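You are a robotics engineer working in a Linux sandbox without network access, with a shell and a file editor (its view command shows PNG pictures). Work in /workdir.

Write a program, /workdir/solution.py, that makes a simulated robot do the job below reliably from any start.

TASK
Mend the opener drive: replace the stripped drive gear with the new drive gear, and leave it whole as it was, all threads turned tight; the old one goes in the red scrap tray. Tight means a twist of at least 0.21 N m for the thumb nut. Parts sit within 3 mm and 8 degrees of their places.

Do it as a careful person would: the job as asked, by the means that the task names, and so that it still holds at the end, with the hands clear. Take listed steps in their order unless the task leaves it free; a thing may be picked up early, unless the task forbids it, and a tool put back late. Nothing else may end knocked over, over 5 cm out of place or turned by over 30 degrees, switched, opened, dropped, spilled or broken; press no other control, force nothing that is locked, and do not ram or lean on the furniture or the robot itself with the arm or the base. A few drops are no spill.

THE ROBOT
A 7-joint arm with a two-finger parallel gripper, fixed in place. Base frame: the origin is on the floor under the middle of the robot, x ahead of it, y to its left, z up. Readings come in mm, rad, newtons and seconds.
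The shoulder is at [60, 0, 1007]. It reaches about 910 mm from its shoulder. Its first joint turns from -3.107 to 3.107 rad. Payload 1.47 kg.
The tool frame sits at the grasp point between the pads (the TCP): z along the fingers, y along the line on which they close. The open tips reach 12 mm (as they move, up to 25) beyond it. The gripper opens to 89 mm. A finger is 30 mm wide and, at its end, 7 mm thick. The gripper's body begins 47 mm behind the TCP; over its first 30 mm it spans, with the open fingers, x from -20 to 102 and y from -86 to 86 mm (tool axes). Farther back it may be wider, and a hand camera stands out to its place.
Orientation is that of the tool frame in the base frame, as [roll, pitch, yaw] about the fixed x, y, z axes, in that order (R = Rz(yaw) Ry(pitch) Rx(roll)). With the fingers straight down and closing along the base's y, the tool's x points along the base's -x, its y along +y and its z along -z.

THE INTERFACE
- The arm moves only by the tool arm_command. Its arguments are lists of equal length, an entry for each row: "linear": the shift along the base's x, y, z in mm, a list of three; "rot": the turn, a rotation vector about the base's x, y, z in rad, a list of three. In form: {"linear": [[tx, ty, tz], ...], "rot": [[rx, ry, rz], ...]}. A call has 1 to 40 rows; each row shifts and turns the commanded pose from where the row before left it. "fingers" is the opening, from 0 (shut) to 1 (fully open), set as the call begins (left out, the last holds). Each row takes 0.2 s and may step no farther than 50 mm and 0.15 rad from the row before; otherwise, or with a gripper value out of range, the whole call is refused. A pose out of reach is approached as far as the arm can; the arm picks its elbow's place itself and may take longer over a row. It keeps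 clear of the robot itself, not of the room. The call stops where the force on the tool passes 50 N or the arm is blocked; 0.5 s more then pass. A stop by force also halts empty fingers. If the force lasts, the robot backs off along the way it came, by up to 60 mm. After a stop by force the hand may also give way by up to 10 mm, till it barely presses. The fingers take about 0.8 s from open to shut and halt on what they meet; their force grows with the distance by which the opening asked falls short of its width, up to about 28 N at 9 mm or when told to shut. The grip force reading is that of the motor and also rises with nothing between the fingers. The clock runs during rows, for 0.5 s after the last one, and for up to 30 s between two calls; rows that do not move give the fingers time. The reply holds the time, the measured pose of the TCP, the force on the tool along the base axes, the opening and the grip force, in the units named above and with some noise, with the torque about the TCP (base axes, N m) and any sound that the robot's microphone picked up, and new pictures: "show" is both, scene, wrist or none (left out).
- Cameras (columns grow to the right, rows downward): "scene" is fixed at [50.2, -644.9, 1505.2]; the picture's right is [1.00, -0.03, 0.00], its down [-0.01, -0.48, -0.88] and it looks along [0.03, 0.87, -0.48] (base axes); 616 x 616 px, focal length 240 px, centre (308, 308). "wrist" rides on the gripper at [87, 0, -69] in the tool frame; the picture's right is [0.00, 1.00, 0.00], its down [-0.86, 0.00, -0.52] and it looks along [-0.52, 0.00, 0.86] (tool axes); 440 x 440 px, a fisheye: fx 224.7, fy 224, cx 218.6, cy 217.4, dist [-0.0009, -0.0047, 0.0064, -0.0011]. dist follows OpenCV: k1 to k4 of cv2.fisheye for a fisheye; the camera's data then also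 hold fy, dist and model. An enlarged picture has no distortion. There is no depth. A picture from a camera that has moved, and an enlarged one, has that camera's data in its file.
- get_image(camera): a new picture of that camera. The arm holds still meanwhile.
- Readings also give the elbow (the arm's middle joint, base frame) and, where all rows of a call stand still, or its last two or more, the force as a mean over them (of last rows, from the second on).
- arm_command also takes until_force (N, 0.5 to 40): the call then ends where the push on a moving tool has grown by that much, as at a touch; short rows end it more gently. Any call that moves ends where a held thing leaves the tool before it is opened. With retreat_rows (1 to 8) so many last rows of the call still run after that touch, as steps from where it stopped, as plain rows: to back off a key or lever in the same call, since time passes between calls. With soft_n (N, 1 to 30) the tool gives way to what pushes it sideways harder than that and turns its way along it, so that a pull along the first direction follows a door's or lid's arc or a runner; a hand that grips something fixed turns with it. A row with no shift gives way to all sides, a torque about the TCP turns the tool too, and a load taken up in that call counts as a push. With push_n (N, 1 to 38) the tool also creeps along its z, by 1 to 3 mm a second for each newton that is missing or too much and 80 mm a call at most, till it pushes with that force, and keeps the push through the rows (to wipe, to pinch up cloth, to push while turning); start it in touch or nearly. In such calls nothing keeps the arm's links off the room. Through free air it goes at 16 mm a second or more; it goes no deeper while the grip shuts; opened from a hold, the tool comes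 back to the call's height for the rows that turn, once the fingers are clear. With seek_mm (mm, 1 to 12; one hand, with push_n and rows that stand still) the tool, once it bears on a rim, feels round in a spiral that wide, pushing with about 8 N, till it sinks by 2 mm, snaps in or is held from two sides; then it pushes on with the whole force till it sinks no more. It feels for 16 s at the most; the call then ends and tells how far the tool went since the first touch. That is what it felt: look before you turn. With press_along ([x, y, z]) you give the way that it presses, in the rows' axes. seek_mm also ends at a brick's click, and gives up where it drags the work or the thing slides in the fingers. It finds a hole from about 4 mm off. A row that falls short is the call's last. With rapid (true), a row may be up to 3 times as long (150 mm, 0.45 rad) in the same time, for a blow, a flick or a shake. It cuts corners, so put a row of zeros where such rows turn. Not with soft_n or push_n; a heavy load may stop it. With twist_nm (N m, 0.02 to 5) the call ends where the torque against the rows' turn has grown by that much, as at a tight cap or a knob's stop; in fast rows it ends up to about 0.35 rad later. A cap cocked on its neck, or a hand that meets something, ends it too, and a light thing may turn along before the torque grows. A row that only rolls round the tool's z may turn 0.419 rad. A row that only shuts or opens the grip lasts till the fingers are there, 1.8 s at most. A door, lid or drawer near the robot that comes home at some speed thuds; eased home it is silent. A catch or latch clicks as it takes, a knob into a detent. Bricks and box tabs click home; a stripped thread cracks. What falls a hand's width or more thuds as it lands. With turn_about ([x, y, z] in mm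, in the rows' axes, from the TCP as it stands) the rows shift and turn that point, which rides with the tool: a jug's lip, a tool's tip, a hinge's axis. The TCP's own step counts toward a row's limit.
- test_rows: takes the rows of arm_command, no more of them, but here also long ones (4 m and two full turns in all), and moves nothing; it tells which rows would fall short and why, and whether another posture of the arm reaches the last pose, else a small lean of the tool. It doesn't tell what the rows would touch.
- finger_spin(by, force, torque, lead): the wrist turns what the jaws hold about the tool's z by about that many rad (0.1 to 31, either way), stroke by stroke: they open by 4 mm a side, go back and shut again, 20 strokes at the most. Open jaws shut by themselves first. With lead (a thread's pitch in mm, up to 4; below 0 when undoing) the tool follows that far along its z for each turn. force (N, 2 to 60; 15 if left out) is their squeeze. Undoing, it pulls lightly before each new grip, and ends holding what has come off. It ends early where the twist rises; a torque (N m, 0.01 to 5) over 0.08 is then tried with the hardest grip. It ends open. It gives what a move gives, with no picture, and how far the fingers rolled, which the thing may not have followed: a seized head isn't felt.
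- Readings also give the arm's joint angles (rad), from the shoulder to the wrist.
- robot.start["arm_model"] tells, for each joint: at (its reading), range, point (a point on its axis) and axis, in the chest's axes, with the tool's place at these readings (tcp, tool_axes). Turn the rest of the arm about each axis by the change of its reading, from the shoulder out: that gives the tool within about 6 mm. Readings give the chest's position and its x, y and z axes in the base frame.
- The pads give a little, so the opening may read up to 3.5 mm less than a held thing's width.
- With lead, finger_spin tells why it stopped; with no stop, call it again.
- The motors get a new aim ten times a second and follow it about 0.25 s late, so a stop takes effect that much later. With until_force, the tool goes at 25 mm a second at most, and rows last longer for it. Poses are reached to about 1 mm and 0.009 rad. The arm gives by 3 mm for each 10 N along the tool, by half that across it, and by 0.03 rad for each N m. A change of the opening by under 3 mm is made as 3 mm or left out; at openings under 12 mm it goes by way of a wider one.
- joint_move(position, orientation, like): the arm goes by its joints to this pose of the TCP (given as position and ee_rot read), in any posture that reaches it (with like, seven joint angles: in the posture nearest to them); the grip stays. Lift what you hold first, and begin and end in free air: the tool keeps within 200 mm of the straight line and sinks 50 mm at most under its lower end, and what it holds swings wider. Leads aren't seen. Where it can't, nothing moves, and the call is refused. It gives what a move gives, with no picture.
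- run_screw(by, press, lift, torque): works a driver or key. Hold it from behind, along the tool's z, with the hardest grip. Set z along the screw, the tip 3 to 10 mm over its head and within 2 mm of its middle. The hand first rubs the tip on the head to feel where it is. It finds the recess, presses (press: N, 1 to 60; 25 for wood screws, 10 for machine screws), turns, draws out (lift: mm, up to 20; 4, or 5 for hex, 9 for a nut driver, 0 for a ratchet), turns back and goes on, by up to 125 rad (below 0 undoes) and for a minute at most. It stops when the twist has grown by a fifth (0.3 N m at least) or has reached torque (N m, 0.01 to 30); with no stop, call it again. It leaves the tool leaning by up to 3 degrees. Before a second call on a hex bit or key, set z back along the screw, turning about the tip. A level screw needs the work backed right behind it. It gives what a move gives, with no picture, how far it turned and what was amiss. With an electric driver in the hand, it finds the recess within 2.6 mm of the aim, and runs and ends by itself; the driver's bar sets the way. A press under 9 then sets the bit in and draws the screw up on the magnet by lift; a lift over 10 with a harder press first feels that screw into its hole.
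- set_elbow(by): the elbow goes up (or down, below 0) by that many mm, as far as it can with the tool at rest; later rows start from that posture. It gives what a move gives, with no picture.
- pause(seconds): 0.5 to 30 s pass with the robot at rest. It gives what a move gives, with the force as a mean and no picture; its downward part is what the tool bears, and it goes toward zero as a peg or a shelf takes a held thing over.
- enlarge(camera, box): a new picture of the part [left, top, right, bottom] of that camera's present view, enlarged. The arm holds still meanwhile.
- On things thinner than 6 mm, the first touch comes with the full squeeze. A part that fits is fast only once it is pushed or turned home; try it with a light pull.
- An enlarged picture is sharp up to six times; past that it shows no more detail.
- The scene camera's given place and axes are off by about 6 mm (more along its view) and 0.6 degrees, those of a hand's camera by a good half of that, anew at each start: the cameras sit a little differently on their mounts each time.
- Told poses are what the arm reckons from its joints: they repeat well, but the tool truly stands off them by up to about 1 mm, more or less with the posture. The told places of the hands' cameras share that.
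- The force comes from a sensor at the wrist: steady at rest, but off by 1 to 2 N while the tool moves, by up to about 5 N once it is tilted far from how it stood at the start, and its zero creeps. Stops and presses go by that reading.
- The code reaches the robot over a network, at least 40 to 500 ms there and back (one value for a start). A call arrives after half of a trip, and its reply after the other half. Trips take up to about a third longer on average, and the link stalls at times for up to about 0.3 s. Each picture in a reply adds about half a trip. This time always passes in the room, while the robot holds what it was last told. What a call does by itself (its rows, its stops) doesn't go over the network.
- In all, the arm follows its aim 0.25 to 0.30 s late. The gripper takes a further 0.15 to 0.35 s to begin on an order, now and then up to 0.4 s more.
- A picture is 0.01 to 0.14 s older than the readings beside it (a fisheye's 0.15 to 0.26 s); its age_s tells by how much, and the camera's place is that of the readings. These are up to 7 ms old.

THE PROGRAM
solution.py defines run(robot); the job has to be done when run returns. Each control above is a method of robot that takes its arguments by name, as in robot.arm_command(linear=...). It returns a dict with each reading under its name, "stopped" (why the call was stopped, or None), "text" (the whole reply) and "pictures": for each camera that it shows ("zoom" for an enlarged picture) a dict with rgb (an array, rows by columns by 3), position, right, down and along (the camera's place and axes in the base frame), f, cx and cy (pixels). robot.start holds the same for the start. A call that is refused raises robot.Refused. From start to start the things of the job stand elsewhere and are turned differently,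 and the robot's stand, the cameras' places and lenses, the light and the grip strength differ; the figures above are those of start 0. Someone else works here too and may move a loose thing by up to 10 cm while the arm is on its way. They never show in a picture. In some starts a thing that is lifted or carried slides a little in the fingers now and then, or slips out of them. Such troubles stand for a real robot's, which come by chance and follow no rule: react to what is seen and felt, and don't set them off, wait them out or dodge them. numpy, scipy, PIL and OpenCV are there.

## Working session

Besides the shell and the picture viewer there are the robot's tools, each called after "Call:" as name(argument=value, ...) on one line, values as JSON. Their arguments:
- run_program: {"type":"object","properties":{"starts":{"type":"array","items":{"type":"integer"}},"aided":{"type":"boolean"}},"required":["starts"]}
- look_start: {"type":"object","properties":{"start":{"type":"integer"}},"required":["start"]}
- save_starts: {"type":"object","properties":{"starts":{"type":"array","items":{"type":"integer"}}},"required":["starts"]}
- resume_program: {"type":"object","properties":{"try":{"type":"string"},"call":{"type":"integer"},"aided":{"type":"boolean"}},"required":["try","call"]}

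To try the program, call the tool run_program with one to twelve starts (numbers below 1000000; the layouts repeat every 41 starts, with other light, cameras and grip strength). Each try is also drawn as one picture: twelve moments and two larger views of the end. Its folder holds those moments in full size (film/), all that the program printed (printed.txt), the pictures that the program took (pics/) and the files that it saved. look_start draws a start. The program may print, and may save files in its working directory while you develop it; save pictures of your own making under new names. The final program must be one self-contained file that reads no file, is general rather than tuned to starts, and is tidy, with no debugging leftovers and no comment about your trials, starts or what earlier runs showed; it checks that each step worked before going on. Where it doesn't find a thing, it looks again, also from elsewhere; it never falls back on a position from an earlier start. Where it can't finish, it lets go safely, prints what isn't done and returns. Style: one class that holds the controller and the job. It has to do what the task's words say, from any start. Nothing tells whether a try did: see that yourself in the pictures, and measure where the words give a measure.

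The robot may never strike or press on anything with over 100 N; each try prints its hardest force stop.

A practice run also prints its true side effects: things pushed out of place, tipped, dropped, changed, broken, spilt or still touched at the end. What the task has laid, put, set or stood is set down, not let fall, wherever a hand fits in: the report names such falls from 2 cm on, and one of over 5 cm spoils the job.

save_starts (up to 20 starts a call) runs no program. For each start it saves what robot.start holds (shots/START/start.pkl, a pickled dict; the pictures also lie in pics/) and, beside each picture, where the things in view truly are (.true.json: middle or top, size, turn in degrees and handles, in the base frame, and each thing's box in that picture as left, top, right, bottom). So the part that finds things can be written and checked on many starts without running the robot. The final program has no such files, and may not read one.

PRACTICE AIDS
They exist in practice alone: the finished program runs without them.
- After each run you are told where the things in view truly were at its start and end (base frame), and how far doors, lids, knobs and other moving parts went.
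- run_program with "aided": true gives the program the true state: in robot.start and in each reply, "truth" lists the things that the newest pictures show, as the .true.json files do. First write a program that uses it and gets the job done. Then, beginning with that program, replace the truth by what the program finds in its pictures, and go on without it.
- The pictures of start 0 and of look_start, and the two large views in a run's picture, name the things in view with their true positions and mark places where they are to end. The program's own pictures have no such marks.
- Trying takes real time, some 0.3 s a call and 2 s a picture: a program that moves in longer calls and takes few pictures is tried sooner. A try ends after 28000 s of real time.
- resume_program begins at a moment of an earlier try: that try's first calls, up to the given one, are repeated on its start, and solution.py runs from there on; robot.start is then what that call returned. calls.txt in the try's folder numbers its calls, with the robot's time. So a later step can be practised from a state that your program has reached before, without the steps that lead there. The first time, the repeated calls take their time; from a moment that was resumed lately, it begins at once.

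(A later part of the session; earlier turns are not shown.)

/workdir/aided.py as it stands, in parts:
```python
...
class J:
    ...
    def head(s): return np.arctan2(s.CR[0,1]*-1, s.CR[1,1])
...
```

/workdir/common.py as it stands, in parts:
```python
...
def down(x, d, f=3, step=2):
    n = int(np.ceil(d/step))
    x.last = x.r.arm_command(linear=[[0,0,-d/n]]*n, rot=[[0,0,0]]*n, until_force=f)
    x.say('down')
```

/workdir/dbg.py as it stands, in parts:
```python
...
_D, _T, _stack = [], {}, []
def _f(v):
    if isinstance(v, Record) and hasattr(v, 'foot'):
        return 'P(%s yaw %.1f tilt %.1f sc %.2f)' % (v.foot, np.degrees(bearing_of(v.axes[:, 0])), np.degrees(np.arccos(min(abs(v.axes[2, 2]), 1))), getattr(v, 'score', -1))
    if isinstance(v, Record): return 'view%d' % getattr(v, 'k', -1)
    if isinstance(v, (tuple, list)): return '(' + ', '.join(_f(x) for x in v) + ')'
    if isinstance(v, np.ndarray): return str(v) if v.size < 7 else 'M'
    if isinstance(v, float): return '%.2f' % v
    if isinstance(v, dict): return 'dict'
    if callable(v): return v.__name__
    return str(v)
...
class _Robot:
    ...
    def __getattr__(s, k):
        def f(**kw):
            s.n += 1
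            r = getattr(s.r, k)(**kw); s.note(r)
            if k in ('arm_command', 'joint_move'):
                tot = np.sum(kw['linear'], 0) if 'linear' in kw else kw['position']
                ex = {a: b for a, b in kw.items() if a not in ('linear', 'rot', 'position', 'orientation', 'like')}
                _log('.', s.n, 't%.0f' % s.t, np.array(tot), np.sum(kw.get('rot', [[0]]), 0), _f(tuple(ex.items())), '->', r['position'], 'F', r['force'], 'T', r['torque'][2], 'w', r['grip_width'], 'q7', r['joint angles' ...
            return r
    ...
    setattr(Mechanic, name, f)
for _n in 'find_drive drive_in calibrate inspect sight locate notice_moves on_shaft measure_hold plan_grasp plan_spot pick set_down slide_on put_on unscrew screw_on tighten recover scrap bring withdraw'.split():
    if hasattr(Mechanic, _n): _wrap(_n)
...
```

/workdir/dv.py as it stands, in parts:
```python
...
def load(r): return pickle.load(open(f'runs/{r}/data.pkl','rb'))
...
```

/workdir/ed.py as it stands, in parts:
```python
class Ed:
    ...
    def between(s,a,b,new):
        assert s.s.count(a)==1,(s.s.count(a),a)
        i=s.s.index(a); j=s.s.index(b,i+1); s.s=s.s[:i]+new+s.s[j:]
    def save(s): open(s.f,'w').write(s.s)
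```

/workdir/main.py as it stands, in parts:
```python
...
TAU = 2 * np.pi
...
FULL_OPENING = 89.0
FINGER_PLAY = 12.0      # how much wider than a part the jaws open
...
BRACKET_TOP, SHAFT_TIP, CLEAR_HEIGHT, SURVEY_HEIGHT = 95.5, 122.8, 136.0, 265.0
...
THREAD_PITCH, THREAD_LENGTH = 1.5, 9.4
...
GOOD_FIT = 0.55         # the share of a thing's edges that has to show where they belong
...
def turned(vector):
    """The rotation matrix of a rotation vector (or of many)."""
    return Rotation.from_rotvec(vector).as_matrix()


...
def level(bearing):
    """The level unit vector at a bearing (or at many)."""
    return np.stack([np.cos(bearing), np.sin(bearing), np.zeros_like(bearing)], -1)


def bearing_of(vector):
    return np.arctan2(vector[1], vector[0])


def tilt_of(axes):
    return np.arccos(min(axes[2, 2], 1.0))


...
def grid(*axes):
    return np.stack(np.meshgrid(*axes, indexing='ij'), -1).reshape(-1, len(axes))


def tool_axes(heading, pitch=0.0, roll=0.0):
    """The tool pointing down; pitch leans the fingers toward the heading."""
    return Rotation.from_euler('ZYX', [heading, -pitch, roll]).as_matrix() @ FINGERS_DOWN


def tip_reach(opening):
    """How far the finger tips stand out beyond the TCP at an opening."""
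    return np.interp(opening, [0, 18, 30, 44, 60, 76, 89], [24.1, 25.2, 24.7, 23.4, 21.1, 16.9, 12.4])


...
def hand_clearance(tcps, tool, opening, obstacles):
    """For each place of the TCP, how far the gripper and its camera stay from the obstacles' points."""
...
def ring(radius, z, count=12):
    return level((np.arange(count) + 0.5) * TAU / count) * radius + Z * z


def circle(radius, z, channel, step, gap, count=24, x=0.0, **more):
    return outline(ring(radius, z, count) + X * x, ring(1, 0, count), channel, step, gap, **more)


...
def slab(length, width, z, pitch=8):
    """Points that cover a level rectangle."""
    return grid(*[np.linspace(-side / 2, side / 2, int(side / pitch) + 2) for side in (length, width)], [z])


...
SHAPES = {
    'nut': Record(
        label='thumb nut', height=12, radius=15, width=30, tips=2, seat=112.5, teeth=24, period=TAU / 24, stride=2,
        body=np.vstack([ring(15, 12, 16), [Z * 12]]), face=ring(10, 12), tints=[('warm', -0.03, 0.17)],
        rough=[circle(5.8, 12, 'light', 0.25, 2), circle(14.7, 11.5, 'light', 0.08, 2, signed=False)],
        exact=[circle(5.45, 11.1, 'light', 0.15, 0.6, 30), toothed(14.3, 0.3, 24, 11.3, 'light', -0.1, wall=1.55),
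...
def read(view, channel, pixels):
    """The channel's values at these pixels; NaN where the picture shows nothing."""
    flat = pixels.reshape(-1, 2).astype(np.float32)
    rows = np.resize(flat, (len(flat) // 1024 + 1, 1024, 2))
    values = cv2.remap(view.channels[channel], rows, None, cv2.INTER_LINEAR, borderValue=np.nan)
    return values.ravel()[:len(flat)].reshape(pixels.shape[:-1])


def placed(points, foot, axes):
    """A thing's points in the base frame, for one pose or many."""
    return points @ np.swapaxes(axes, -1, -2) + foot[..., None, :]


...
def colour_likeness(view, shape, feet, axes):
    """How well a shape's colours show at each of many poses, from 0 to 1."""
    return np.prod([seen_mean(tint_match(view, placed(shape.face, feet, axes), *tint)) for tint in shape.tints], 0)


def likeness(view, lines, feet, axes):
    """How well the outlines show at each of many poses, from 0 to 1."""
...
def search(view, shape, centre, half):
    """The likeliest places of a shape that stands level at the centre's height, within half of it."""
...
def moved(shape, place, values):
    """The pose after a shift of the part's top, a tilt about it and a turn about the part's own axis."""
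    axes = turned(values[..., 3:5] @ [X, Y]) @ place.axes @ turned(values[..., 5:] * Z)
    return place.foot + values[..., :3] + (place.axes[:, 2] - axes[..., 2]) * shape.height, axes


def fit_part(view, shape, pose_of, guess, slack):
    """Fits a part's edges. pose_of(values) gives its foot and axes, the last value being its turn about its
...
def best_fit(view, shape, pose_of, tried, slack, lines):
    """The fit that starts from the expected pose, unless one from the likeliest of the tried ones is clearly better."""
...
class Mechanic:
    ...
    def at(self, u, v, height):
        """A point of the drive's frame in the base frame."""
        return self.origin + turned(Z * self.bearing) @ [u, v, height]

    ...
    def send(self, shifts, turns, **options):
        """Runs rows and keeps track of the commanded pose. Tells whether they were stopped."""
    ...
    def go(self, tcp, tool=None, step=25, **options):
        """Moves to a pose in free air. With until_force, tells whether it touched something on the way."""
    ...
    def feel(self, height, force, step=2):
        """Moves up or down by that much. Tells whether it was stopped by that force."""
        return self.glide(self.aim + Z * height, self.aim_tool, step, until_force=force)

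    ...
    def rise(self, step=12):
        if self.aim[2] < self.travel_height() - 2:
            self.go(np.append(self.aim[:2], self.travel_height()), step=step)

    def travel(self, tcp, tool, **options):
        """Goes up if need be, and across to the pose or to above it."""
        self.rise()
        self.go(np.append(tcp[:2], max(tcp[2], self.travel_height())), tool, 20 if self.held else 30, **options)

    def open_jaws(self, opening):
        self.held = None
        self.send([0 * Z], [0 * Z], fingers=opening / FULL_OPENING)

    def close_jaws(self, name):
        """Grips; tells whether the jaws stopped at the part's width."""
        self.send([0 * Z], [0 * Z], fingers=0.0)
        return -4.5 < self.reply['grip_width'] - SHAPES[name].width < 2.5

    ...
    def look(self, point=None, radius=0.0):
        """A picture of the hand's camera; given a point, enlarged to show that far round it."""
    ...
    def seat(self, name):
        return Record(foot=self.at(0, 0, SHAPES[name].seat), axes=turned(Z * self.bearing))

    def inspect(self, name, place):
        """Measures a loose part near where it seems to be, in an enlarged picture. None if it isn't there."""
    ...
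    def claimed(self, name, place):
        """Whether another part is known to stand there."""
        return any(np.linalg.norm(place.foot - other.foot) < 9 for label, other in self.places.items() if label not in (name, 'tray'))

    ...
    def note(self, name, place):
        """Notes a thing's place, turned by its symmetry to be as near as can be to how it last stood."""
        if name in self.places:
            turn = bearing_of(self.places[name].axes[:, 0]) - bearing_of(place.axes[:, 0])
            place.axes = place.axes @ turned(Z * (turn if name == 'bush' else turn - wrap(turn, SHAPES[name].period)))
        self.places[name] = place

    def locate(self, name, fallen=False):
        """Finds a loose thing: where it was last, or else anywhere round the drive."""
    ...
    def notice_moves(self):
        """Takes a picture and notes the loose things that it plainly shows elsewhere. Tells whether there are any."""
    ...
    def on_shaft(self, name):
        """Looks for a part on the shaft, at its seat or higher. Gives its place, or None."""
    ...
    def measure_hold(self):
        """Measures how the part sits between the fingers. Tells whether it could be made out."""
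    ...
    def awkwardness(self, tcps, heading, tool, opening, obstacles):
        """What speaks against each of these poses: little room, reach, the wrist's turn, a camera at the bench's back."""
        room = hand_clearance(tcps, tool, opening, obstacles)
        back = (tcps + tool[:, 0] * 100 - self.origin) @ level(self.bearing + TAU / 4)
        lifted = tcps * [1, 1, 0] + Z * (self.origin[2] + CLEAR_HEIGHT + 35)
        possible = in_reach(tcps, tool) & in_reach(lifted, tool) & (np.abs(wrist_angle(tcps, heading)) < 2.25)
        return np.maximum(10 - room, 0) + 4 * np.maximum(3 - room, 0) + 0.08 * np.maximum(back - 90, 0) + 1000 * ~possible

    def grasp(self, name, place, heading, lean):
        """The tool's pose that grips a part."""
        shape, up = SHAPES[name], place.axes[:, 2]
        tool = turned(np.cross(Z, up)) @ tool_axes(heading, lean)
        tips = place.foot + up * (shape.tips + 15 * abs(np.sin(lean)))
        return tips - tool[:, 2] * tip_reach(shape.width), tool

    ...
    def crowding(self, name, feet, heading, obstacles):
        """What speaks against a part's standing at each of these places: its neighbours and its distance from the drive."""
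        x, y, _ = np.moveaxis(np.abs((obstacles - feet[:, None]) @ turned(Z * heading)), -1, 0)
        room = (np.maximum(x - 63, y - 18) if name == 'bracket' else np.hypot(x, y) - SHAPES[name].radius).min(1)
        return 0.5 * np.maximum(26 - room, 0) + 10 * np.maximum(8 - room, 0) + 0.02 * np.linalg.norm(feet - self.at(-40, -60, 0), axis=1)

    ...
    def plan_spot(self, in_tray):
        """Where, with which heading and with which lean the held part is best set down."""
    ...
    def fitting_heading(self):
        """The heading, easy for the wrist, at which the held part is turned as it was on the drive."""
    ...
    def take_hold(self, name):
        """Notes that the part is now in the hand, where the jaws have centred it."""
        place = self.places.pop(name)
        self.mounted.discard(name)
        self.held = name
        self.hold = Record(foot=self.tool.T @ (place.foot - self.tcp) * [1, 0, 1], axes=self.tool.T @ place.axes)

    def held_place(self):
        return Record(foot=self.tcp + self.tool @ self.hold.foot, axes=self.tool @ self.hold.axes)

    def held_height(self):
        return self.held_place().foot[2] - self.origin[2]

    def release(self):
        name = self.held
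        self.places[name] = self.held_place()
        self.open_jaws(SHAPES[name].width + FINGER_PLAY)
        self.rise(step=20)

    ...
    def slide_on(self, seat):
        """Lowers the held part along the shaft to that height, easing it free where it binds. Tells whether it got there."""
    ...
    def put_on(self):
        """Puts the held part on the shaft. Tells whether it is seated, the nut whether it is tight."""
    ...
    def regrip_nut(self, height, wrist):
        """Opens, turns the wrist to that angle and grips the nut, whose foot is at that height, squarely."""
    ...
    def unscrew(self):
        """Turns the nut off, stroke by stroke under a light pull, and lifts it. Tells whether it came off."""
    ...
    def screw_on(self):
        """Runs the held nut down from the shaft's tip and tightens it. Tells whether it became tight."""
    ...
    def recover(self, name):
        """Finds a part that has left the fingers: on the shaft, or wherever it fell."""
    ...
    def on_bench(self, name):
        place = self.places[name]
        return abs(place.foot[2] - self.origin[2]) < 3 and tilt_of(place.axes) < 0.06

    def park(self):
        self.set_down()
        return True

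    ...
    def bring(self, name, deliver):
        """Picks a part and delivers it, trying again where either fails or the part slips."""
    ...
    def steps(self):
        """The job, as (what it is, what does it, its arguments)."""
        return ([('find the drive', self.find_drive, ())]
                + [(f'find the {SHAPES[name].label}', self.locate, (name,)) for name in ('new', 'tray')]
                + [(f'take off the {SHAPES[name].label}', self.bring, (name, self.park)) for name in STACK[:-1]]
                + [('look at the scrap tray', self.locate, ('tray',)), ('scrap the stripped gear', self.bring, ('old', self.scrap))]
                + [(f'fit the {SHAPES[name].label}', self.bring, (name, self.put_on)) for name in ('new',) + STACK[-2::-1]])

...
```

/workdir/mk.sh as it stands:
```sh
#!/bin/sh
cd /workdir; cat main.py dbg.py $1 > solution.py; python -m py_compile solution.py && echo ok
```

View /workdir/a.png

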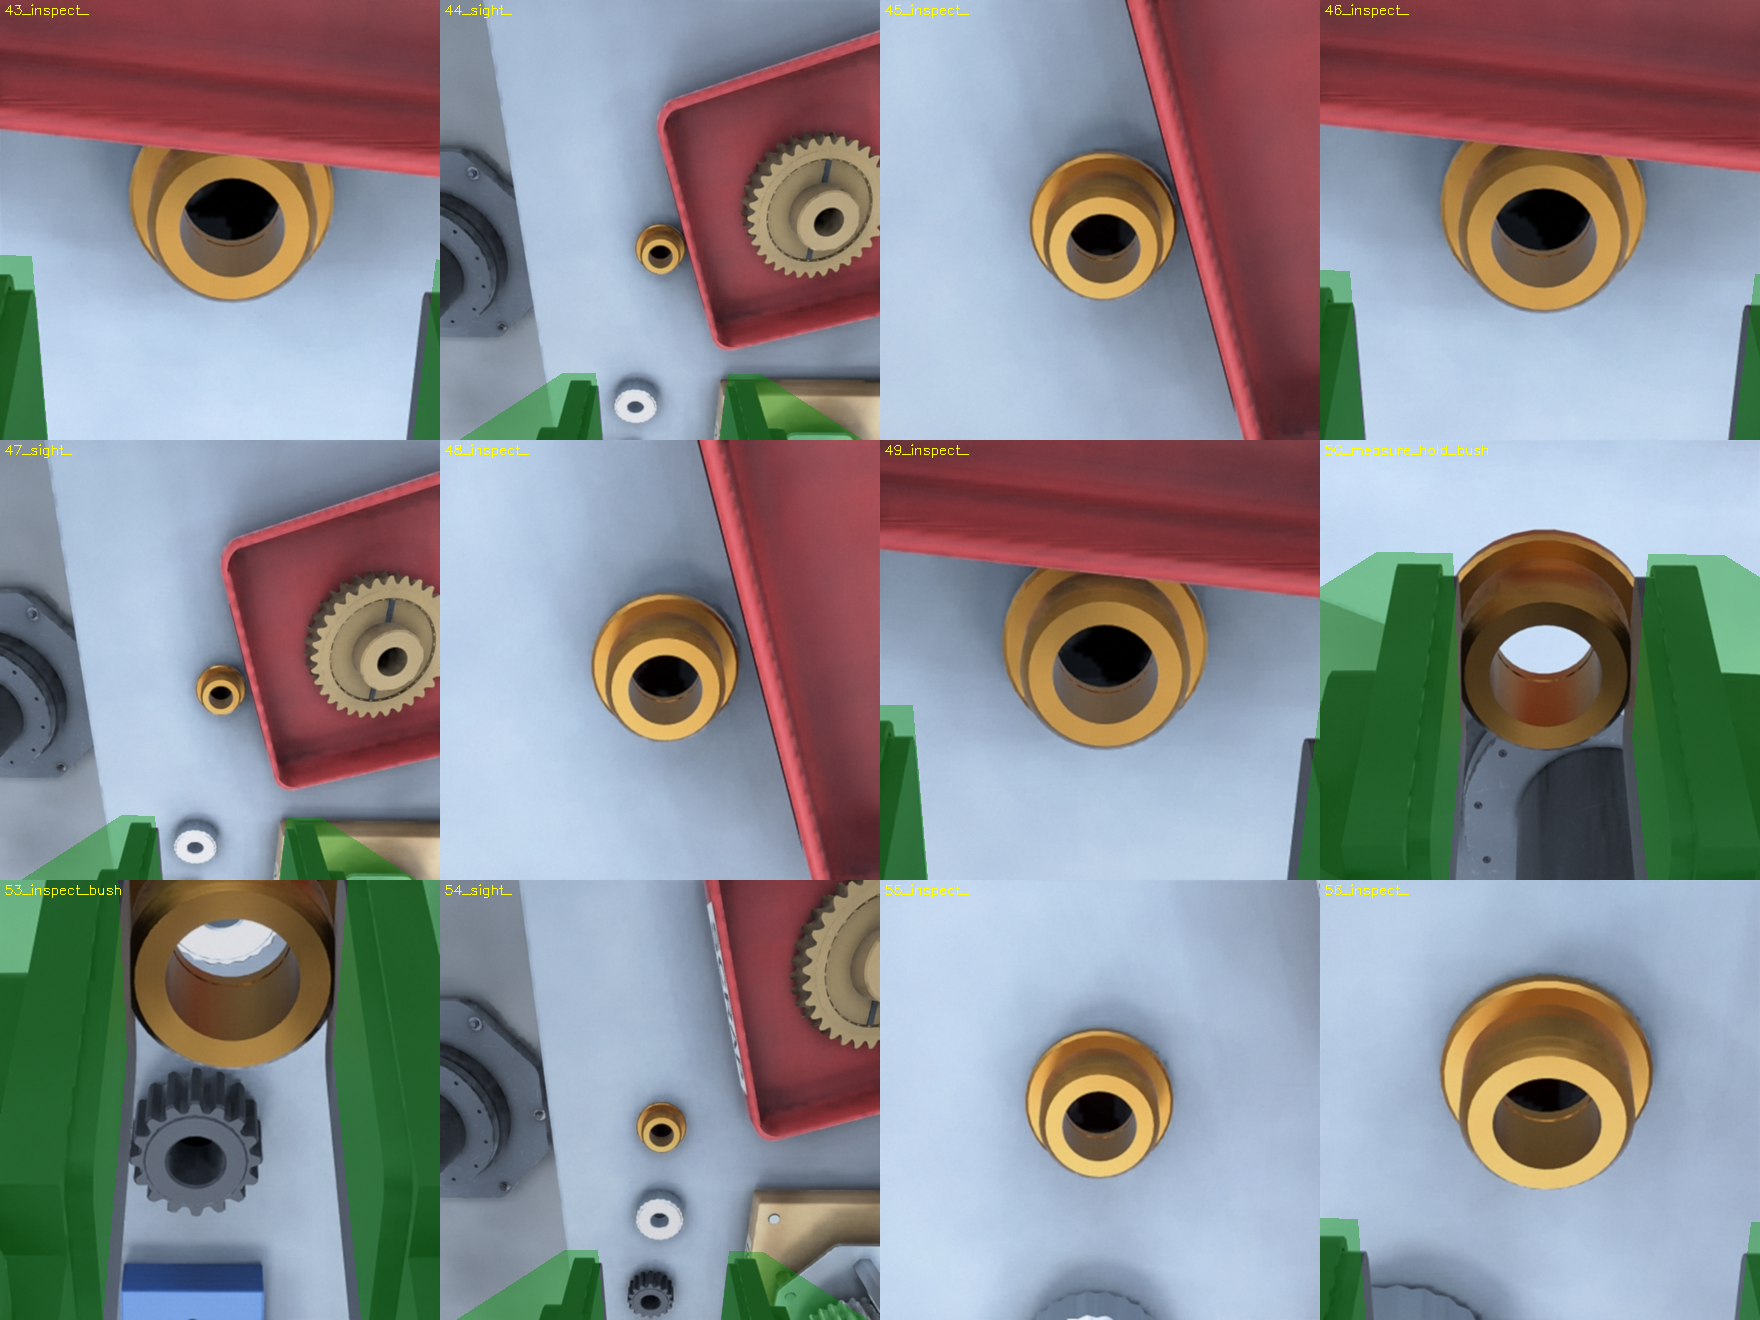

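```bash
cd /workdir; cp main.py main_v2.py; cat ed.py; python - <<'E'
import pickle,glob
s=pickle.load(open(sorted(glob.glob('shots/*/start.pkl'))[0],'rb'))
import pprint; pprint.pprint(s['arm_model'])
E
grep -h "< calibrate" runs/02*/printed.txt | sed 's/.*TRUE//' | sort | uniq | tr '\n' ';'; grep -n "test_rows" -r runs/*/solution.py | head -3
```

```text
class Ed:
    def __init__(s,f='main.py'): s.f=f; s.s=open(f).read()
    def __call__(s,a,b,n=1):
        assert s.s.count(a)==n,(s.s.count(a),a)
        s.s=s.s.replace(a,b)
    def between(s,a,b,new):
        assert s.s.count(a)==1,(s.s.count(a),a)
        i=s.s.index(a); j=s.s.index(b,i+1); s.s=s.s[:i]+new+s.s[j:]
    def save(s): open(s.f,'w').write(s.s)
{'at': [0.80198, -0.11222, 0.01012, 1.78425, 0.00105, 1.46992, -2.32914],
 'axis': [[0.0, 0.0, 1.0],
          [-0.7188, 0.6952, 0.0],
          [-0.0779, -0.0805, 0.9937],
          [-0.7257, 0.688, -0.0011],
          [0.6846, 0.7219, -0.101],
          [-0.7256, 0.6881, 0.0],
          [-0.0001, -0.0002, -1.0]],
 'point': [[60.0, 0.0, 0.0],
           [60.0, 0.0, 0.0],
           [37.2, -23.6, 291.2],
           [73.1, 14.3, 297.0],
           [312.9, 267.3, 339.5],
           [312.9, 267.3, 339.5],
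           [365.2, 322.4, 242.5]],
 'range': [[-3.05433, 3.05433],
           [-2.02458, 2.05949],
           [-3.05433, 3.05433],
           [-0.05236, 3.15905],
           [-3.05433, 3.05433],
           [-1.65806, 3.10669],
           [-3.05433, 3.05433]],
 'slides': [False, False, False, False, False, False, False],
 'tcp': [365.1, 322.4, 92.7],
 'tool_axes': [[-1.0, 0.0004, 0.0001],
               [0.0004, 1.0, -0.0002],
               [-0.0001, -0.0002, -1.0]]}
 [346.0, 502.0, 830.0] -45.0 cpu 0.4; [382.0, 467.0, 830.0] -45.0 cpu 0.4; [417.0, 431.0, 830.0] -45.0 cpu 0.4; [417.0, 431.0, 830.0] -45.0 cpu 0.5; [417.0, 502.0, 830.0] -45.0 cpu 0.4; [417.0, 573.0, 830.0] -45.0 cpu 0.5; [453.0, 396.0, 830.0] -45.0 cpu 0.4; [453.0, 537.0, 830.0] -45.0 cpu 0.4; [488.0, 502.0, 830.0] -45.0 cpu 0.5; [650.0, 10.0, 830.0] -90.0 cpu 0.5; [700.0, 60.0, 830.0] -90.0 cpu 0.5;
```

```bash
cd /workdir; diff main.py main_v2.py && echo same; cat > e1.py <<'E'
from ed import Ed
rep=Ed()
rep("""FINGERS_DOWN = np.diag([-1.0, 1.0, -1.0])
""","""FINGERS_DOWN = np.diag([-1.0, 1.0, -1.0])
TURNING_PITCH = 0.25    # the pitch at which a part is taken that has to be turned over
""")
rep("""    return np.arccos(min(axes[2, 2], 1.0))
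""","""    return np.arccos(np.clip(axes[2, 2], -1, 1))


def upturned(shape, place):
    \"\"\"The same pose, told from the part's other end.\"\"\"
    return Record(**{**vars(place), 'foot': place.foot + place.axes[:, 2] * shape.height, 'axes': place.axes * [1, -1, -1]})


def lowest(shape, place):
    \"\"\"The height of a part's lowest point.\"\"\"
    return min(placed(np.vstack([shape.body, shape.body * [1, 1, 0]]), place.foot, place.axes)[:, 2])
""")
rep("""        label=label, height=36, radius=34, width=28, tips=24, seat=46.5, teeth=32, period=TAU / 2, stride=2.5,
""","""        label=label, height=36, radius=34, width=28, tips=24, seat=46.5, teeth=32, period=TAU / 2, stride=2.5,
        waist=11, side=TAU / 4,
""")
rep("""teeth=24, period=TAU / 24, stride=2,
""","""teeth=24, period=TAU / 24, stride=2,
        waist=6, side=TAU / 4,
""")
rep("""teeth=16, period=TAU / 16, stride=2,
""","""teeth=16, period=TAU / 16, stride=2,
        waist=8, side=TAU / 4,
""")
rep("""teeth=0, period=TAU / 2, stride=4,
        body=slab(126, 36, 10)""","""teeth=0, period=TAU / 2, stride=4,
        waist=None, side=TAU / 4,
        body=slab(126, 36, 10)""")
rep("""teeth=0, period=TAU / 16, stride=1.5,
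""","""teeth=0, period=TAU / 16, stride=1.5,
        waist=1.5, side=1.83,
""")
rep.save()
E
python e1.py; grep -n "width" main.py
```

```text
same
139:def oblong(length, width, z, channel, step, gap, pitch, **more):
140:    sides = ((X, length, width), (-X, length, width), (Y, width, length), (-Y, width, length))
146:def slab(length, width, z, pitch=8):
148:    return grid(*[np.linspace(-side / 2, side / 2, int(side / pitch) + 2) for side in (length, width)], [z])
153:        label=label, height=36, radius=34, width=28, tips=24, seat=46.5, teeth=32, period=TAU / 2, stride=2.5,
160:# Each part: its size, the width at which it is gripped, the finger tips' height over its foot, its seat on
166:        label='thumb nut', height=12, radius=15, width=30, tips=2, seat=112.5, teeth=24, period=TAU / 24, stride=2,
173:        label='limit gear', height=16, radius=16, width=32, tips=2.5, seat=96.5, teeth=16, period=TAU / 16, stride=2,
179:        label='shaft bracket', height=10, radius=65, width=36, tips=1.5, seat=85.5, teeth=0, period=TAU / 2, stride=4,
186:        label='bronze bushing', height=14, radius=14, width=22, tips=4.3, seat=82.5, teeth=0, period=TAU / 16, stride=1.5,
474:        if self.held and ('left the tool' in stop or self.reply['grip_width'] < SHAPES[self.held].width - 8):
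548:        """Grips; tells whether the jaws stopped at the part's width."""
550:        return -4.5 < self.reply['grip_width'] - SHAPES[name].width < 2.5
572:        return make_view(picture, self.tcp, self.tool, self.mount, self.reply['grip_width'])
600:        yield make_view(pictures['wrist'], tcp, tool, self.mount, self.reply['grip_width'])
707:            opening = FULL_OPENING if name == 'tray' else SHAPES[name].width + FINGER_PLAY
776:        return tips - tool[:, 2] * tip_reach(shape.width), tool
786:                cost = self.awkwardness(tcp[None], heading, tool, shape.width + FINGER_PLAY, obstacles)[0]
832:                costs = crowding + self.awkwardness(tcps, heading, tool, SHAPES[name].width + FINGER_PLAY, obstacles)
870:        self.open_jaws(SHAPES[name].width + FINGER_PLAY)
880:        self.travel(tcp, tool, fingers=(shape.width + FINGER_PLAY) / FULL_OPENING)
892:            self.open_jaws(shape.width + FINGER_PLAY)
959:        self.open_jaws(shape.width + FINGER_PLAY)
965:            self.open_jaws(shape.width + FINGER_PLAY)
1009:        self.open_jaws(shape.width + FINGER_PLAY)
1028:        self.open_jaws(SHAPES[name].width + FINGER_PLAY)
1096:            if self.held and self.reply['grip_width'] > 10:
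```

```bash
cd /workdir; cat > e2.py <<'E'
from ed import Ed
rep=Ed()
rep("""def span(half, step):""","""def overturned(shape, place):
    \"\"\"Whether a round part leans too far to be gripped as it is when it stands.\"\"\"
    return shape.waist is not None and tilt_of(place.axes) > 0.45


def grip_width(shape, place):
    return 2 * shape.radius if overturned(shape, place) else shape.width


def averted(shape, place, eye):
    \"\"\"Whether it is a part's underside that faces the eye.\"\"\"
    return place.axes[:, 2] @ (eye - place.foot) < shape.height / 2


def span(half, step):""")
rep("""    return Record(**{**vars(place), 'foot': place.foot + place.axes[:, 2] * shape.height, 'axes': place.axes * [1, -1, -1]})
""","""    return altered(place, foot=place.foot + place.axes[:, 2] * shape.height, axes=place.axes * [1, -1, -1])
""")
rep("""def wrap(angle, period=TAU):""","""def altered(record, **changes):
    return Record(**{**vars(record), **changes})


def wrap(angle, period=TAU):""")
rep("""STACK = ('nut',""","""# The parts whose underside looks otherwise than their top, each as if it stood on its head.
UNDERSIDES = {
    'bush': altered(SHAPES['bush'], face=ring(10.5, 14),
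                    rough=[circle(6.75, 14, 'light', 0.2, 1.6), circle(14, 14, 'warm', -0.2, 2, wall=3)],
                    exact=[circle(6.75, 14, 'light', 0.15, 0.6, 60), circle(14, 13.5, 'warm', -0.1, 0.6, 60, wall=2)]),
}
STACK = ('nut',""")
rep.between("def moved(shape, place, values):","def fit_part(","""def moved(shape, place, values, hinges=np.eye(3)):
    \"\"\"The pose after a shift of the part's top, a tilt about it and a turn about the part's own axis.\"\"\"
    axes = turned(values[..., 3:5] @ hinges[:, :2].T) @ place.axes @ turned(values[..., 5:] * Z)
    return place.foot + values[..., :3] + (place.axes[:, 2] - axes[..., 2]) * shape.height, axes


""")
rep("""def along_slot(view, place):""","""def fit_loose(view, shape, place, bench):
    \"\"\"Fits a part near a place: standing on the bench, unless another pose fits clearly better.\"\"\"
    top = place.foot + place.axes[:, 2] * shape.height
    ray = (top - view.eye) / (top - view.eye)[2]
    sideways, tilts = span(3 * shape.stride, shape.stride), span(0.3, 0.15)
    tried = grid(sideways, sideways, span(16, 8), tilts, tilts, [0])
    tried[:, :3] = tried[:, :3] * [1, 1, 0] + tried[:, 2:3] * ray
    fit = best_fit(view, shape, lambda values: moved(shape, place, values, place.axes), tried,
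                   [6, 6, 8, 0.2, 0.2, 0.3], shape.rough)
    top = fit.foot + fit.axes[:, 2] * shape.height
    standing = Record(foot=top + (bench + shape.height - top[2]) * ray - Z * shape.height,
                      axes=turned(Z * bearing_of(fit.axes[:, 0])))
    flat = fit_part(view, shape, lambda values: moved(shape, standing, values), np.zeros(6),
                    np.array([6, 6, 0.4, 1e-3, 1e-3, 0.3]))
    fit = flat if flat.score > fit.score - 0.12 and tilt_of(fit.axes) < 0.8 else fit
    fit.score += 0.25 * likeness(view, shape.rough, fit.foot, fit.axes) - 0.2
    fit.score *= colour_likeness(view, shape, fit.foot, fit.axes) > 0.4
    return fit


def along_slot(view, place):""")
rep("self.reply['grip_width'] < SHAPES[self.held].width - 8","self.reply['grip_width'] < self.hold.width - 8")
rep("""        return self.origin[2] + CLEAR_HEIGHT + max(self.hold.foot[2] if self.held else 0, 27)
""","""        return self.origin[2] + CLEAR_HEIGHT + max(self.overhang(self.aim_tool) if self.held else 0, 27)
""")
rep("""    def close_jaws(self, name):
        \"\"\"Grips; tells whether the jaws stopped at the part's width.\"\"\"
        self.send([0 * Z], [0 * Z], fingers=0.0)
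        return -4.5 < self.reply['grip_width'] - SHAPES[name].width < 2.5
""","""    def close_jaws(self, width):
        \"\"\"Grips. Tells whether the jaws stopped at that width; if not, they open again.\"\"\"
        self.send([0 * Z], [0 * Z], fingers=0.0)
        if -4.5 < self.reply['grip_width'] - width < 2.5:
            return True
        self.open_jaws(max(width, self.reply['grip_width']) + FINGER_PLAY)
        return False
""")
rep("self.send([0 * Z], [0 * Z], fingers=opening / FULL_OPENING)","self.send([0 * Z], [0 * Z], fingers=min(opening / FULL_OPENING, 1.0))")
rep.between("    def inspect(self, name, place):","    def claimed(","""    def inspect(self, name, place):
        \"\"\"Measures a loose part near where it seems to be, in an enlarged picture. None if it isn't there.\"\"\"
        shape, bench = SHAPES[name], self.origin[2]
        view = self.look(place.foot + place.axes[:, 2] * shape.height * 0.6, shape.radius + 14)
        under = averted(shape, place, view.eye)
        near = upturned(shape, place) if under else place
        fit = fit_loose(view, shape, near, bench)
        if name in UNDERSIDES:
            other = upturned(shape, fit_loose(view, UNDERSIDES[name], near, bench))
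            fit = other if other.score > fit.score else fit
        elif under:
            fit = upturned(shape, fit)
        gap, ray = lowest(shape, fit) - bench, fit.foot - view.eye
        if fit.score < GOOD_FIT or gap < -8 or self.claimed(name, fit):
            return None
        if overturned(shape, fit) and gap < 8:
            fit.foot = fit.foot - gap * ray / ray[2]
        elif name in ('old', 'new'):
            fit.axes = along_slot(view, fit)
        return fit

""")
rep.between("    def note(self, name, place):","    def locate(","""    def note(self, name, place):
        \"\"\"Notes a thing's place, turned by its symmetry to be as near as can be to how it last stood.\"\"\"
        if name in self.places:
            last = self.places[name].axes
            if name not in UNDERSIDES and last[:, 2] @ place.axes[:, 2] < -0.5:
                place = upturned(SHAPES[name], place)
            turn = bearing_of(place.axes.T @ last[:, 0])
            turn -= wrap(turn, SHAPES[name].period) * (name != 'bush')
            place = altered(place, axes=place.axes @ turned(Z * turn))
        self.places[name] = place

""")
rep.between("    def measure_hold(self):","    # ------------------------------------------------------------ planning","""    def measure_hold(self):
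        \"\"\"Measures how the part sits between the fingers. Tells whether it could be made out.\"\"\"
        shape, hold = SHAPES[self.held], self.hold
        middle = self.tcp + self.tool @ (hold.foot + hold.axes[:, 2] * shape.height / 2)
        view = self.look(middle, min(shape.radius + 13, 50))
        under = averted(shape, self.held_place(), view.eye)
        if under:
            shape, hold = UNDERSIDES.get(self.held, shape), upturned(shape, hold)

        def pose_of(values):
            foot, axes = moved(shape, hold, values)
            return view.tcp + foot @ view.tool.T, view.tool @ axes

        tried = grid(span(10, 1), [-hold.foot[1]], np.arange(-4, 11, 2), [0], span(0.42, 0.07), [0])
        slack = [8, 1, 8, 0.02, 0.3, 0.3 if shape.teeth else 0.02]
        fit = best_fit(view, shape, pose_of, tried, slack, shape.rough + shape.exact[:1])
        if fit.score > GOOD_FIT:
            hold = altered(hold, foot=view.tool.T @ (fit.foot - view.tcp), axes=view.tool.T @ fit.axes)
            self.hold = upturned(shape, hold) if under else hold
        return fit.score > GOOD_FIT

""")
rep.between("    def grasp(self, name, place, heading, lean):","    def crowding(","""    def grasp(self, name, place, heading, lean):
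        \"\"\"The tool's pose that grips a part; one that is overturned across its waist, with the fingers' ends.\"\"\"
        shape, up = SHAPES[name], place.axes[:, 2]
        reach = tip_reach(grip_width(shape, place))
        if overturned(shape, place):
            tool, waist = tool_axes(heading, lean), place.foot + up * shape.waist
            room = waist[2] - lowest(shape, place) - 1.5 - 15 * abs(np.sin(lean)) - 4 * np.sin(lean)
            return waist - tool @ [-4, 0, reach - min(room, 3)], tool
        tool = turned(np.cross(Z, up)) @ tool_axes(heading, lean)
        tips = place.foot + up * (shape.tips + 15 * abs(np.sin(lean)))
        return tips - tool[:, 2] * reach, tool

    def plan_grasp(self, name):
        \"\"\"The heading and lean with which a loose part is best gripped.\"\"\"
        shape, place = SHAPES[name], self.places[name]
        up, turning = place.axes[:, 2], overturned(shape, place)
        obstacles, options = self.obstacles(name, lowest(shape, place)), []
        if turning:
            liked = bearing_of(-up) if up[2] > -0.995 else self.bearing
        else:
            liked = self.bearing if name in ('old', 'new', 'nut') else bearing_of(place.axes[:, 0])
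        for heading in liked + np.arange(0, TAU, TAU / 2 if name == 'bracket' else TAU / 32):
            if not turning or abs(level(heading + TAU / 4) @ up) < 0.1:
                for lean in (0.0, -0.15, 0.15, -TURNING_PITCH, TURNING_PITCH, -0.4, 0.4):
                    tcp, tool = self.grasp(name, place, heading, lean)
                    cost = self.awkwardness(tcp[None], heading, tool, grip_width(shape, place), obstacles)[0]
                    cost += 60 * abs(lean - turning * TURNING_PITCH) + abs(wrap(heading - liked))
                    options.append((cost, heading, lean))
        cost, heading, lean = min(options)
        if cost > 1000:
            raise RuntimeError(f'the {shape.label} lies out of reach')
        return heading, lean

    def hold_pitch(self):
        \"\"\"The tool's pitch at which the held part is upright.\"\"\"
        return np.arctan2(-self.hold.axes[0, 2], -self.hold.axes[2, 2])

    def overhang(self, tool):
        \"\"\"How far the held part or the fingers reach below the TCP with the tool turned that way.\"\"\"
        part = lowest(SHAPES[self.held], Record(foot=tool @ self.hold.foot, axes=tool @ self.hold.axes))
        return max(-part, 15 * abs(tool[2, 0]) - tip_reach(self.hold.width) * tool[2, 2])

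    def carrying(self, point, heading, pitch=None):
        \"\"\"The tool's pose that stands the held part on a point (or on each of many); upright, or at that pitch.\"\"\"
        tool = tool_axes(heading, self.hold_pitch() if pitch is None else pitch)
        return point - tool @ self.hold.foot * [1, 1, 0] + Z * self.overhang(tool), tool

    def plan_rest(self):
        \"\"\"The tool's pitch for setting the held part down, and the tilt at which that will come to rest: upright
        if the hand can turn it so far that it settles that way, else on its side, else upside down.\"\"\"
        side = SHAPES[self.held].side
        for tilt, least, slack in ((0.0, -1.0, 0.75), (side, -1.33, 0.17), (-side, -1.33, 0.17), (TAU / 2, -1.0, TAU)):
            exact = wrap(self.hold_pitch() + tilt)
            pitch = np.clip(exact, least, 0.42)
            if abs(pitch - exact) < slack:
                return pitch, tilt

""")
rep("""    def awkwardness(self, tcps, heading, tool, opening, obstacles):
        \"\"\"What speaks against each of these poses: little room, reach, the wrist's turn, a camera at the bench's back.\"\"\"
        room = hand_clearance(tcps, tool, opening, obstacles)
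""","""    def awkwardness(self, tcps, heading, tool, width, obstacles):
        \"\"\"What speaks against each of these poses: little room, reach, the wrist's turn, a camera far to the back.\"\"\"
        room = hand_clearance(tcps, tool, width + FINGER_PLAY, obstacles)
""")
rep("""    def plan_spot(self, in_tray):
        \"\"\"Where, with which heading and with which lean the held part is best set down.\"\"\"
        name, options = self.held, []
""","""    def plan_spot(self, in_tray):
        \"\"\"Where, with which heading and at which pitch the held part is best set down.\"\"\"
        name, width, options = self.held, self.hold.width, []
        pitch, tilt = self.plan_rest()
""")
rep.between("""            for lean in (0.0, -0.15, -0.3) if in_tray else (0.0,):""","    def fitting_heading(","""            if tilt:
                again = heading + (tilt < 0) * TAU / 2
                crowding += self.awkwardness(feet + Z * 30, again, tool_axes(again, TURNING_PITCH), width, obstacles)
            for lean in (0.0, -0.15, -0.3) if in_tray else (0.0,):
                tcps, tool = self.carrying(feet, heading, pitch + lean)
                costs = crowding + self.awkwardness(tcps, heading, tool, width, obstacles)
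                costs += 60 * abs(lean) + 2 * abs(turn)
                options.append((costs.min(), feet[np.argmin(costs)], heading, pitch + lean))
        cost, foot, heading, pitch = min(options, key=lambda option: option[0])
        if cost > 1000:
            raise RuntimeError(f'there is no place within reach for the {SHAPES[name].label}')
        return foot, heading, pitch

""")
rep("""        self.hold = Record(foot=self.tool.T @ (place.foot - self.tcp) * [1, 0, 1], axes=self.tool.T @ place.axes)
""","""        self.hold = Record(foot=self.tool.T @ (place.foot - self.tcp) * [1, 0, 1], axes=self.tool.T @ place.axes,
                           width=grip_width(SHAPES[name], place))
""")
rep.between("    def release(self):","    def slide_on(","""    def release(self):
        self.places[self.held] = self.held_place()
        self.open_jaws(self.hold.width + FINGER_PLAY)
        self.rise(step=20)

    def approach(self, name):
        \"\"\"Brings the open hand over a loose part and measures it from there. Gives heading and lean, or None.\"\"\"
        for _ in range(3):
            last, (heading, lean) = self.places[name], self.plan_grasp(name)
            tcp, tool = self.grasp(name, last, heading, lean)
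            self.travel(tcp, tool, fingers=(grip_width(SHAPES[name], last) + FINGER_PLAY) / FULL_OPENING)
            self.go(tcp + Z * 50, tool, step=20)
            place = self.inspect(name, last)
            if place is None:
                break
            self.note(name, place)
            up = place.axes[:, 2]
            if up @ last.axes[:, 2] > 0.9 and overturned(SHAPES[name], place) == overturned(SHAPES[name], last):
                if name == 'bracket' or abs(up[2]) < 0.9:
                    heading += wrap(bearing_of(place.axes[:, 0] if name == 'bracket' else up) - heading, TAU / 2)
                return heading, lean
        return None

    def pick(self, name):
        \"\"\"Grips a part, on the shaft or wherever it was just seen, and lifts it. Tells whether it is in the hand.\"\"\"
        loose = name not in self.mounted
        if name == 'nut' and not loose:
            return self.unscrew()
        angles = self.approach(name) if loose else (bearing_of(self.places[name].axes[:, 0]), 0.0)
        if angles is None:
            return False
        tcp, tool = self.grasp(name, self.places[name], *angles)
        width = grip_width(SHAPES[name], self.places[name])
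        if not loose:
            self.travel(tcp, tool, fingers=(width + FINGER_PLAY) / FULL_OPENING)
        if self.go(tcp, tool, step=5, until_force=8) and self.tcp[2] > tcp[2] + 2.5 or not self.close_jaws(width):
            return False
        self.take_hold(name)
        self.rise(step=6)
        return True

    def set_down(self, in_tray=False):
        \"\"\"Sets the held part on a free spot of the bench, or in the tray. Tells whether it is left upright.\"\"\"
        name, shape = self.held, SHAPES[self.held]
        foot, heading, pitch = self.plan_spot(in_tray)
        for _ in range(6):
            self.travel(*self.carrying(foot, heading, pitch))
            if not self.notice_moves():
                self.go(*self.carrying(foot + Z * 50, heading, pitch), step=15)
                touched = self.go(*self.carrying(foot + Z * 12, heading, pitch), step=5, until_force=6)
                if (touched or self.feel(-20, 3, step=1.5)) and self.tcp[2] - self.overhang(self.tool) < foot[2] + 7:
                    _, tilt = self.plan_rest()
                    rest = Record(foot=foot * [1, 1, 0], axes=tool_axes(heading, self.hold_pitch() + tilt) @ self.hold.axes)
                    self.release()
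                    self.places[name] = altered(rest, foot=foot - Z * lowest(shape, rest))
                    return not tilt
                self.taken.append(foot + slab(40, 40, 40))
            foot, heading, pitch = self.plan_spot(in_tray)
        raise RuntimeError(f'no free place was found for the {shape.label}')

""")
rep("""        if not self.close_jaws('nut'):
            self.open_jaws(shape.width + FINGER_PLAY)
            raise InterruptedError
""","""        if not self.close_jaws(shape.width):
            raise InterruptedError
""")
rep("""    def park(self):
        self.set_down()
        return True

""","")
rep("self.bring, (name, self.park))","self.bring, (name, self.set_down))")
rep.between("    def bring(self, name, deliver):","    def steps(self):","""    def bring(self, name, deliver):
        \"\"\"Picks a part, rights it if need be, and delivers it, trying again where that fails or the part slips.\"\"\"
        parking, known = deliver == self.set_down, False
        for _ in range(12):
            try:
                if name not in self.mounted and not known:
                    self.locate(name, fallen=True)
                known = False
                if not self.pick(name):
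                    if name in self.mounted:
                        raise InterruptedError
                    continue
                self.measure_hold()
                if abs(self.hold_pitch()) > 0.2 or self.hold.width != SHAPES[name].width:
                    known = not self.set_down()
                elif deliver():
                    return
            except InterruptedError:
                self.recover(name)
                known = True
            if parking and known and self.on_bench(name):
                return
        raise RuntimeError(f'the {SHAPES[name].label} could not be brought to its place')

""")
rep.save()
E
python e2.py; python -m py_compile main.py; sed -n '/def slide_on/,/def regrip_nut/p' main.py
```

```text
    def slide_on(self, seat):
        """Lowers the held part along the shaft to that height, easing it free where it binds. Tells whether it got there."""
        free = self.force
        for attempt in range(9):
            self.feel(seat - 3 - self.held_height(), 10 + attempt)
            if self.held_height() > seat + 1.4:
                self.measure_hold()
            if self.held_height() < seat + 1.4:
                return True
            if self.held_height() > SHAFT_TIP - 0.5:
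                return False
            self.shift(Z * 2.5)
            push = (self.force - free) * [1, 1, 0]
            on_pin = self.held == 'new' and self.held_height() < seat + 11
            if np.linalg.norm(push) > 1.5:
                self.shift(0.7 * push / np.linalg.norm(push))
            elif not on_pin:
                self.shift(level(2.4 * attempt) * (0.8 + 0.1 * attempt))
            if on_pin:
                self.swing(0.08 * attempt * (-1) ** attempt)
        return False

    def put_on(self):
        """Puts the held part on the shaft. Tells whether it is seated, the nut whether it is tight."""
        name = self.held
        for _ in range(3):
            hover = self.at(0, 0, CLEAR_HEIGHT)
            self.travel(*self.carrying(hover, self.fitting_heading()))
            if not self.measure_hold() or abs(self.hold_pitch()) > 0.2:
                break
            self.go(*self.carrying(hover - Z * 5, self.fitting_heading()), step=8)
            if self.slide_on(SHAPES[name].seat + (THREAD_LENGTH if name == 'nut' else 0)):
                tight = self.screw_on() if name == 'nut' else self.release()
                self.mounted.add(name)
                place = self.on_shaft(name)
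                seated = place is None or place.foot[2] < self.seat(name).foot[2] + 2.2
                self.places[name] = self.seat(name) if seated else place
                return seated and (tight or name != 'nut')
            self.rise(step=6)
        self.set_down()
        return False

    def regrip_nut(self, height, wrist):
```

```bash
cd /workdir; cat > e3.py <<'E'
from ed import Ed
rep=Ed()
rep("self.bring, (name, self.set_down))","self.bring, (name, None))")
rep.between("    def bring(self, name, deliver):","    def steps(self):","""    def bring(self, name, deliver):
        \"\"\"Picks a part, rights it if need be, and delivers it or else parks it on the bench. Tries again where
        that fails or the part slips.\"\"\"
        known = False
        for _ in range(12):
            try:
                if name not in self.mounted and not known:
                    self.locate(name, fallen=True)
                known = False
                if not self.pick(name):
                    if name in self.mounted:
                        raise InterruptedError
                    continue
                self.measure_hold()
                if deliver and abs(self.hold_pitch()) < 0.2 and self.hold.width == SHAPES[name].width:
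                    if deliver():
                        return
                elif not self.set_down():
                    known = True
                elif not deliver:
                    return
            except InterruptedError:
                self.recover(name)
                known = True
                if not deliver and self.on_bench(name):
                    return
        raise RuntimeError(f'the {SHAPES[name].label} could not be brought to its place')

""")
rep.between("    def put_on(self):","    def regrip_nut(","""    def put_on(self):
        \"\"\"Puts the held part on the shaft. Tells whether it is seated, the nut whether it is tight.\"\"\"
        name, shape, hover = self.held, SHAPES[self.held], self.at(0, 0, CLEAR_HEIGHT)
        stop = shape.seat + THREAD_LENGTH * (name == 'nut')
        for _ in range(3):
            self.travel(*self.carrying(hover, self.fitting_heading()))
            if not self.measure_hold() or abs(self.hold_pitch()) > 0.2:
                break
            self.go(*self.carrying(hover - Z * 5, self.fitting_heading()), step=8)
            if self.slide_on(stop):
                if name == 'nut' and self.held_height() < stop - 1.5 and not self.feel(-3, 6):
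                    self.hold = upturned(shape, self.hold)  # only the right way up does it meet the thread
                    self.rise(step=6)
                    break
                tight = self.screw_on() if name == 'nut' else self.release()
                self.mounted.add(name)
                place = self.on_shaft(name)
                seated = place is None or place.foot[2] < self.seat(name).foot[2] + 2.2
                self.places[name] = self.seat(name) if seated else place
                return seated and (tight or name != 'nut')
            self.rise(step=6)
        self.set_down()
        return False

""")
rep.save()
E
python e3.py
python - <<'E'
s=open('/workdir/dbg.py').read()
s=s.replace("np.degrees(np.arccos(min(abs(v.axes[2, 2]), 1)))","np.degrees(tilt_of(v.axes))")
s=s.replace("'find_drive drive_in","'approach plan_rest find_drive drive_in")
s=s.replace("'q7', r['joint angles'][6], (r","'q7', r['joint angles'][6], ('J %s' % r['joint angles'] if abs(abs(r['ee_rot'][0]) - 3.14) + abs(r['ee_rot'][1]) > 0.5 else ''), (r")
open('/workdir/dbg.py','w').write(s)
E
cat > h_flip.py <<'E'

def _survey(m, name):
    _stack.append('survey_' + name)
    foot = m.places[name].foot
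    rel = (foot - m.origin) @ turned(Z * m.bearing)
    for du, dv, h, turn in ((0, 0, 163, 0), (50, 30, 163, -1.57), (-40, -10, 163, -3.14)):
        m.travel(m.at(rel[0] + du, rel[1] + dv, h), tool_axes(m.bearing + turn), fingers=0.5)
        m.look(foot, 110); m.look(foot + Z * 10, SHAPES[name].radius + 14)
    for u, v, turn in ((100, -60, -3.14), (0, -60, 0), (0, 30, -1.57)):
        m.travel(m.at(u, v, SURVEY_HEIGHT), tool_axes(m.bearing + turn), fingers=1.0)
        m.look(); m.look(foot + Z * 10, SHAPES[name].radius + 14)
    _stack.pop()

def _tip(m, name, tilt):
    """Turns a part away from upright."""
    global overturned
    real, shape = overturned, SHAPES[name]
    overturned = lambda s, p: True
    try:
        place = m.places[name]; up = place.axes[:, 2]
        if abs(up[2]) > 0.9:
            obstacles = m.obstacles(name, m.origin[2])
            heading = min((m.bearing - k * TAU / 16 for k in range(9)), key=lambda h: m.awkwardness(m.grasp(name, place, h, 0.25)[0][None], h, tool_axes(h, 0.25), 2 * shape.radius, obstacles)[0])
        else: heading = bearing_of(up)
        tcp, tool = m.grasp(name, place, heading, 0.25)
        m.travel(tcp, tool, fingers=(2 * shape.radius + 12) / 89)
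        m.go(tcp + Z * 50, tool, step=20)
        _stack.append('tip_' + name); m.look(place.foot + up * shape.height / 2, shape.radius + 14); _stack.pop()
        m.go(tcp, tool, step=5, until_force=8)
        if not m.close_jaws(2 * shape.radius): raise RuntimeError('hook grip failed')
        m.take_hold(name); m.rise(step=6)
    finally: overturned = real
    _stack.append('tiphold'); m.look(m.tcp + m.tool @ (m.hold.foot + m.hold.axes[:, 2] * shape.height / 2), shape.radius + 13); _stack.pop()
    m.plan_rest = lambda: (float(np.clip(wrap(m.hold_pitch() + tilt), -1.33 if tilt < 0 else -1.0, 0.42)), tilt)
    aw = m.awkwardness
    m.awkwardness = lambda tcps, h, tool, w, o: aw(tcps, h, tool, w, o) if tilt > 0 or abs(tool[2, 0] + np.sin(0.25)) > 1e-6 else aw(tcps, h + np.pi, tool_axes(h + np.pi, 0.25), w, o)
    try: m.set_down()
    finally: del m.plan_rest, m.awkwardness

def _invert(m, name):
    m.locate(name)
    _tip(m, name, -SHAPES[name].side); _survey(m, name)
    _tip(m, name, TAU / 2); _survey(m, name)

def HOOK(m):
    s = m.steps()
    def nut():
        _invert(m, 'nut'); m.places['nut'] = upturned(SHAPES['nut'], m.places['nut'])
    def limit():
        _invert(m, 'limit'); m.places['limit'] = upturned(SHAPES['limit'], m.places['limit'])
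    def bush():
        _invert(m, 'bush'); 
        m.places['bush'] = m.inspect('bush', m.places['bush']) or m.places['bush']
    m.steps = lambda: s[:4] + [('x', nut, ())] + s[4:5] + [('x', limit, ())] + s[5:7] + [('x', bush, ())] + s[7:]
E
./mk.sh h_flip.py; sed -n '/def sight/,/def note/p' main.py
```

```text
ok
    def sight(self, name, centre, half, heights=(0,)):
        """Searches the bench round a point from where the hand is, and the drive at the further heights."""
        centre = np.append(centre[:2], self.origin[2])
        view = self.look(centre, half) if half < 200 else self.look()
        found = search(view, SHAPES[name], centre, half)
        for height in heights[1:]:
            found += search(view, SHAPES[name], self.at(0, 0, height), 90)
        return self.confirm(name, found, 0.4)

    def note(self, name, place):
```

```bash
cd /workdir; cat > e4.py <<'E'
from ed import Ed
rep=Ed()
rep("""        found = search(view, SHAPES[name], centre, half)
        for height in heights[1:]:
            found += search(view, SHAPES[name], self.at(0, 0, height), 90)
""","""        areas = [(centre, half)] + [(self.at(0, 0, height), 90) for height in heights[1:]]
        ends = [shapes[name] for shapes in (SHAPES, UNDERSIDES) if name in shapes]
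        found = [place for shape in ends for area in areas for place in search(view, shape, *area)]
""")
rep.save()
E
python e4.py; ./mk.sh h_flip.py
```

```text
ok
```

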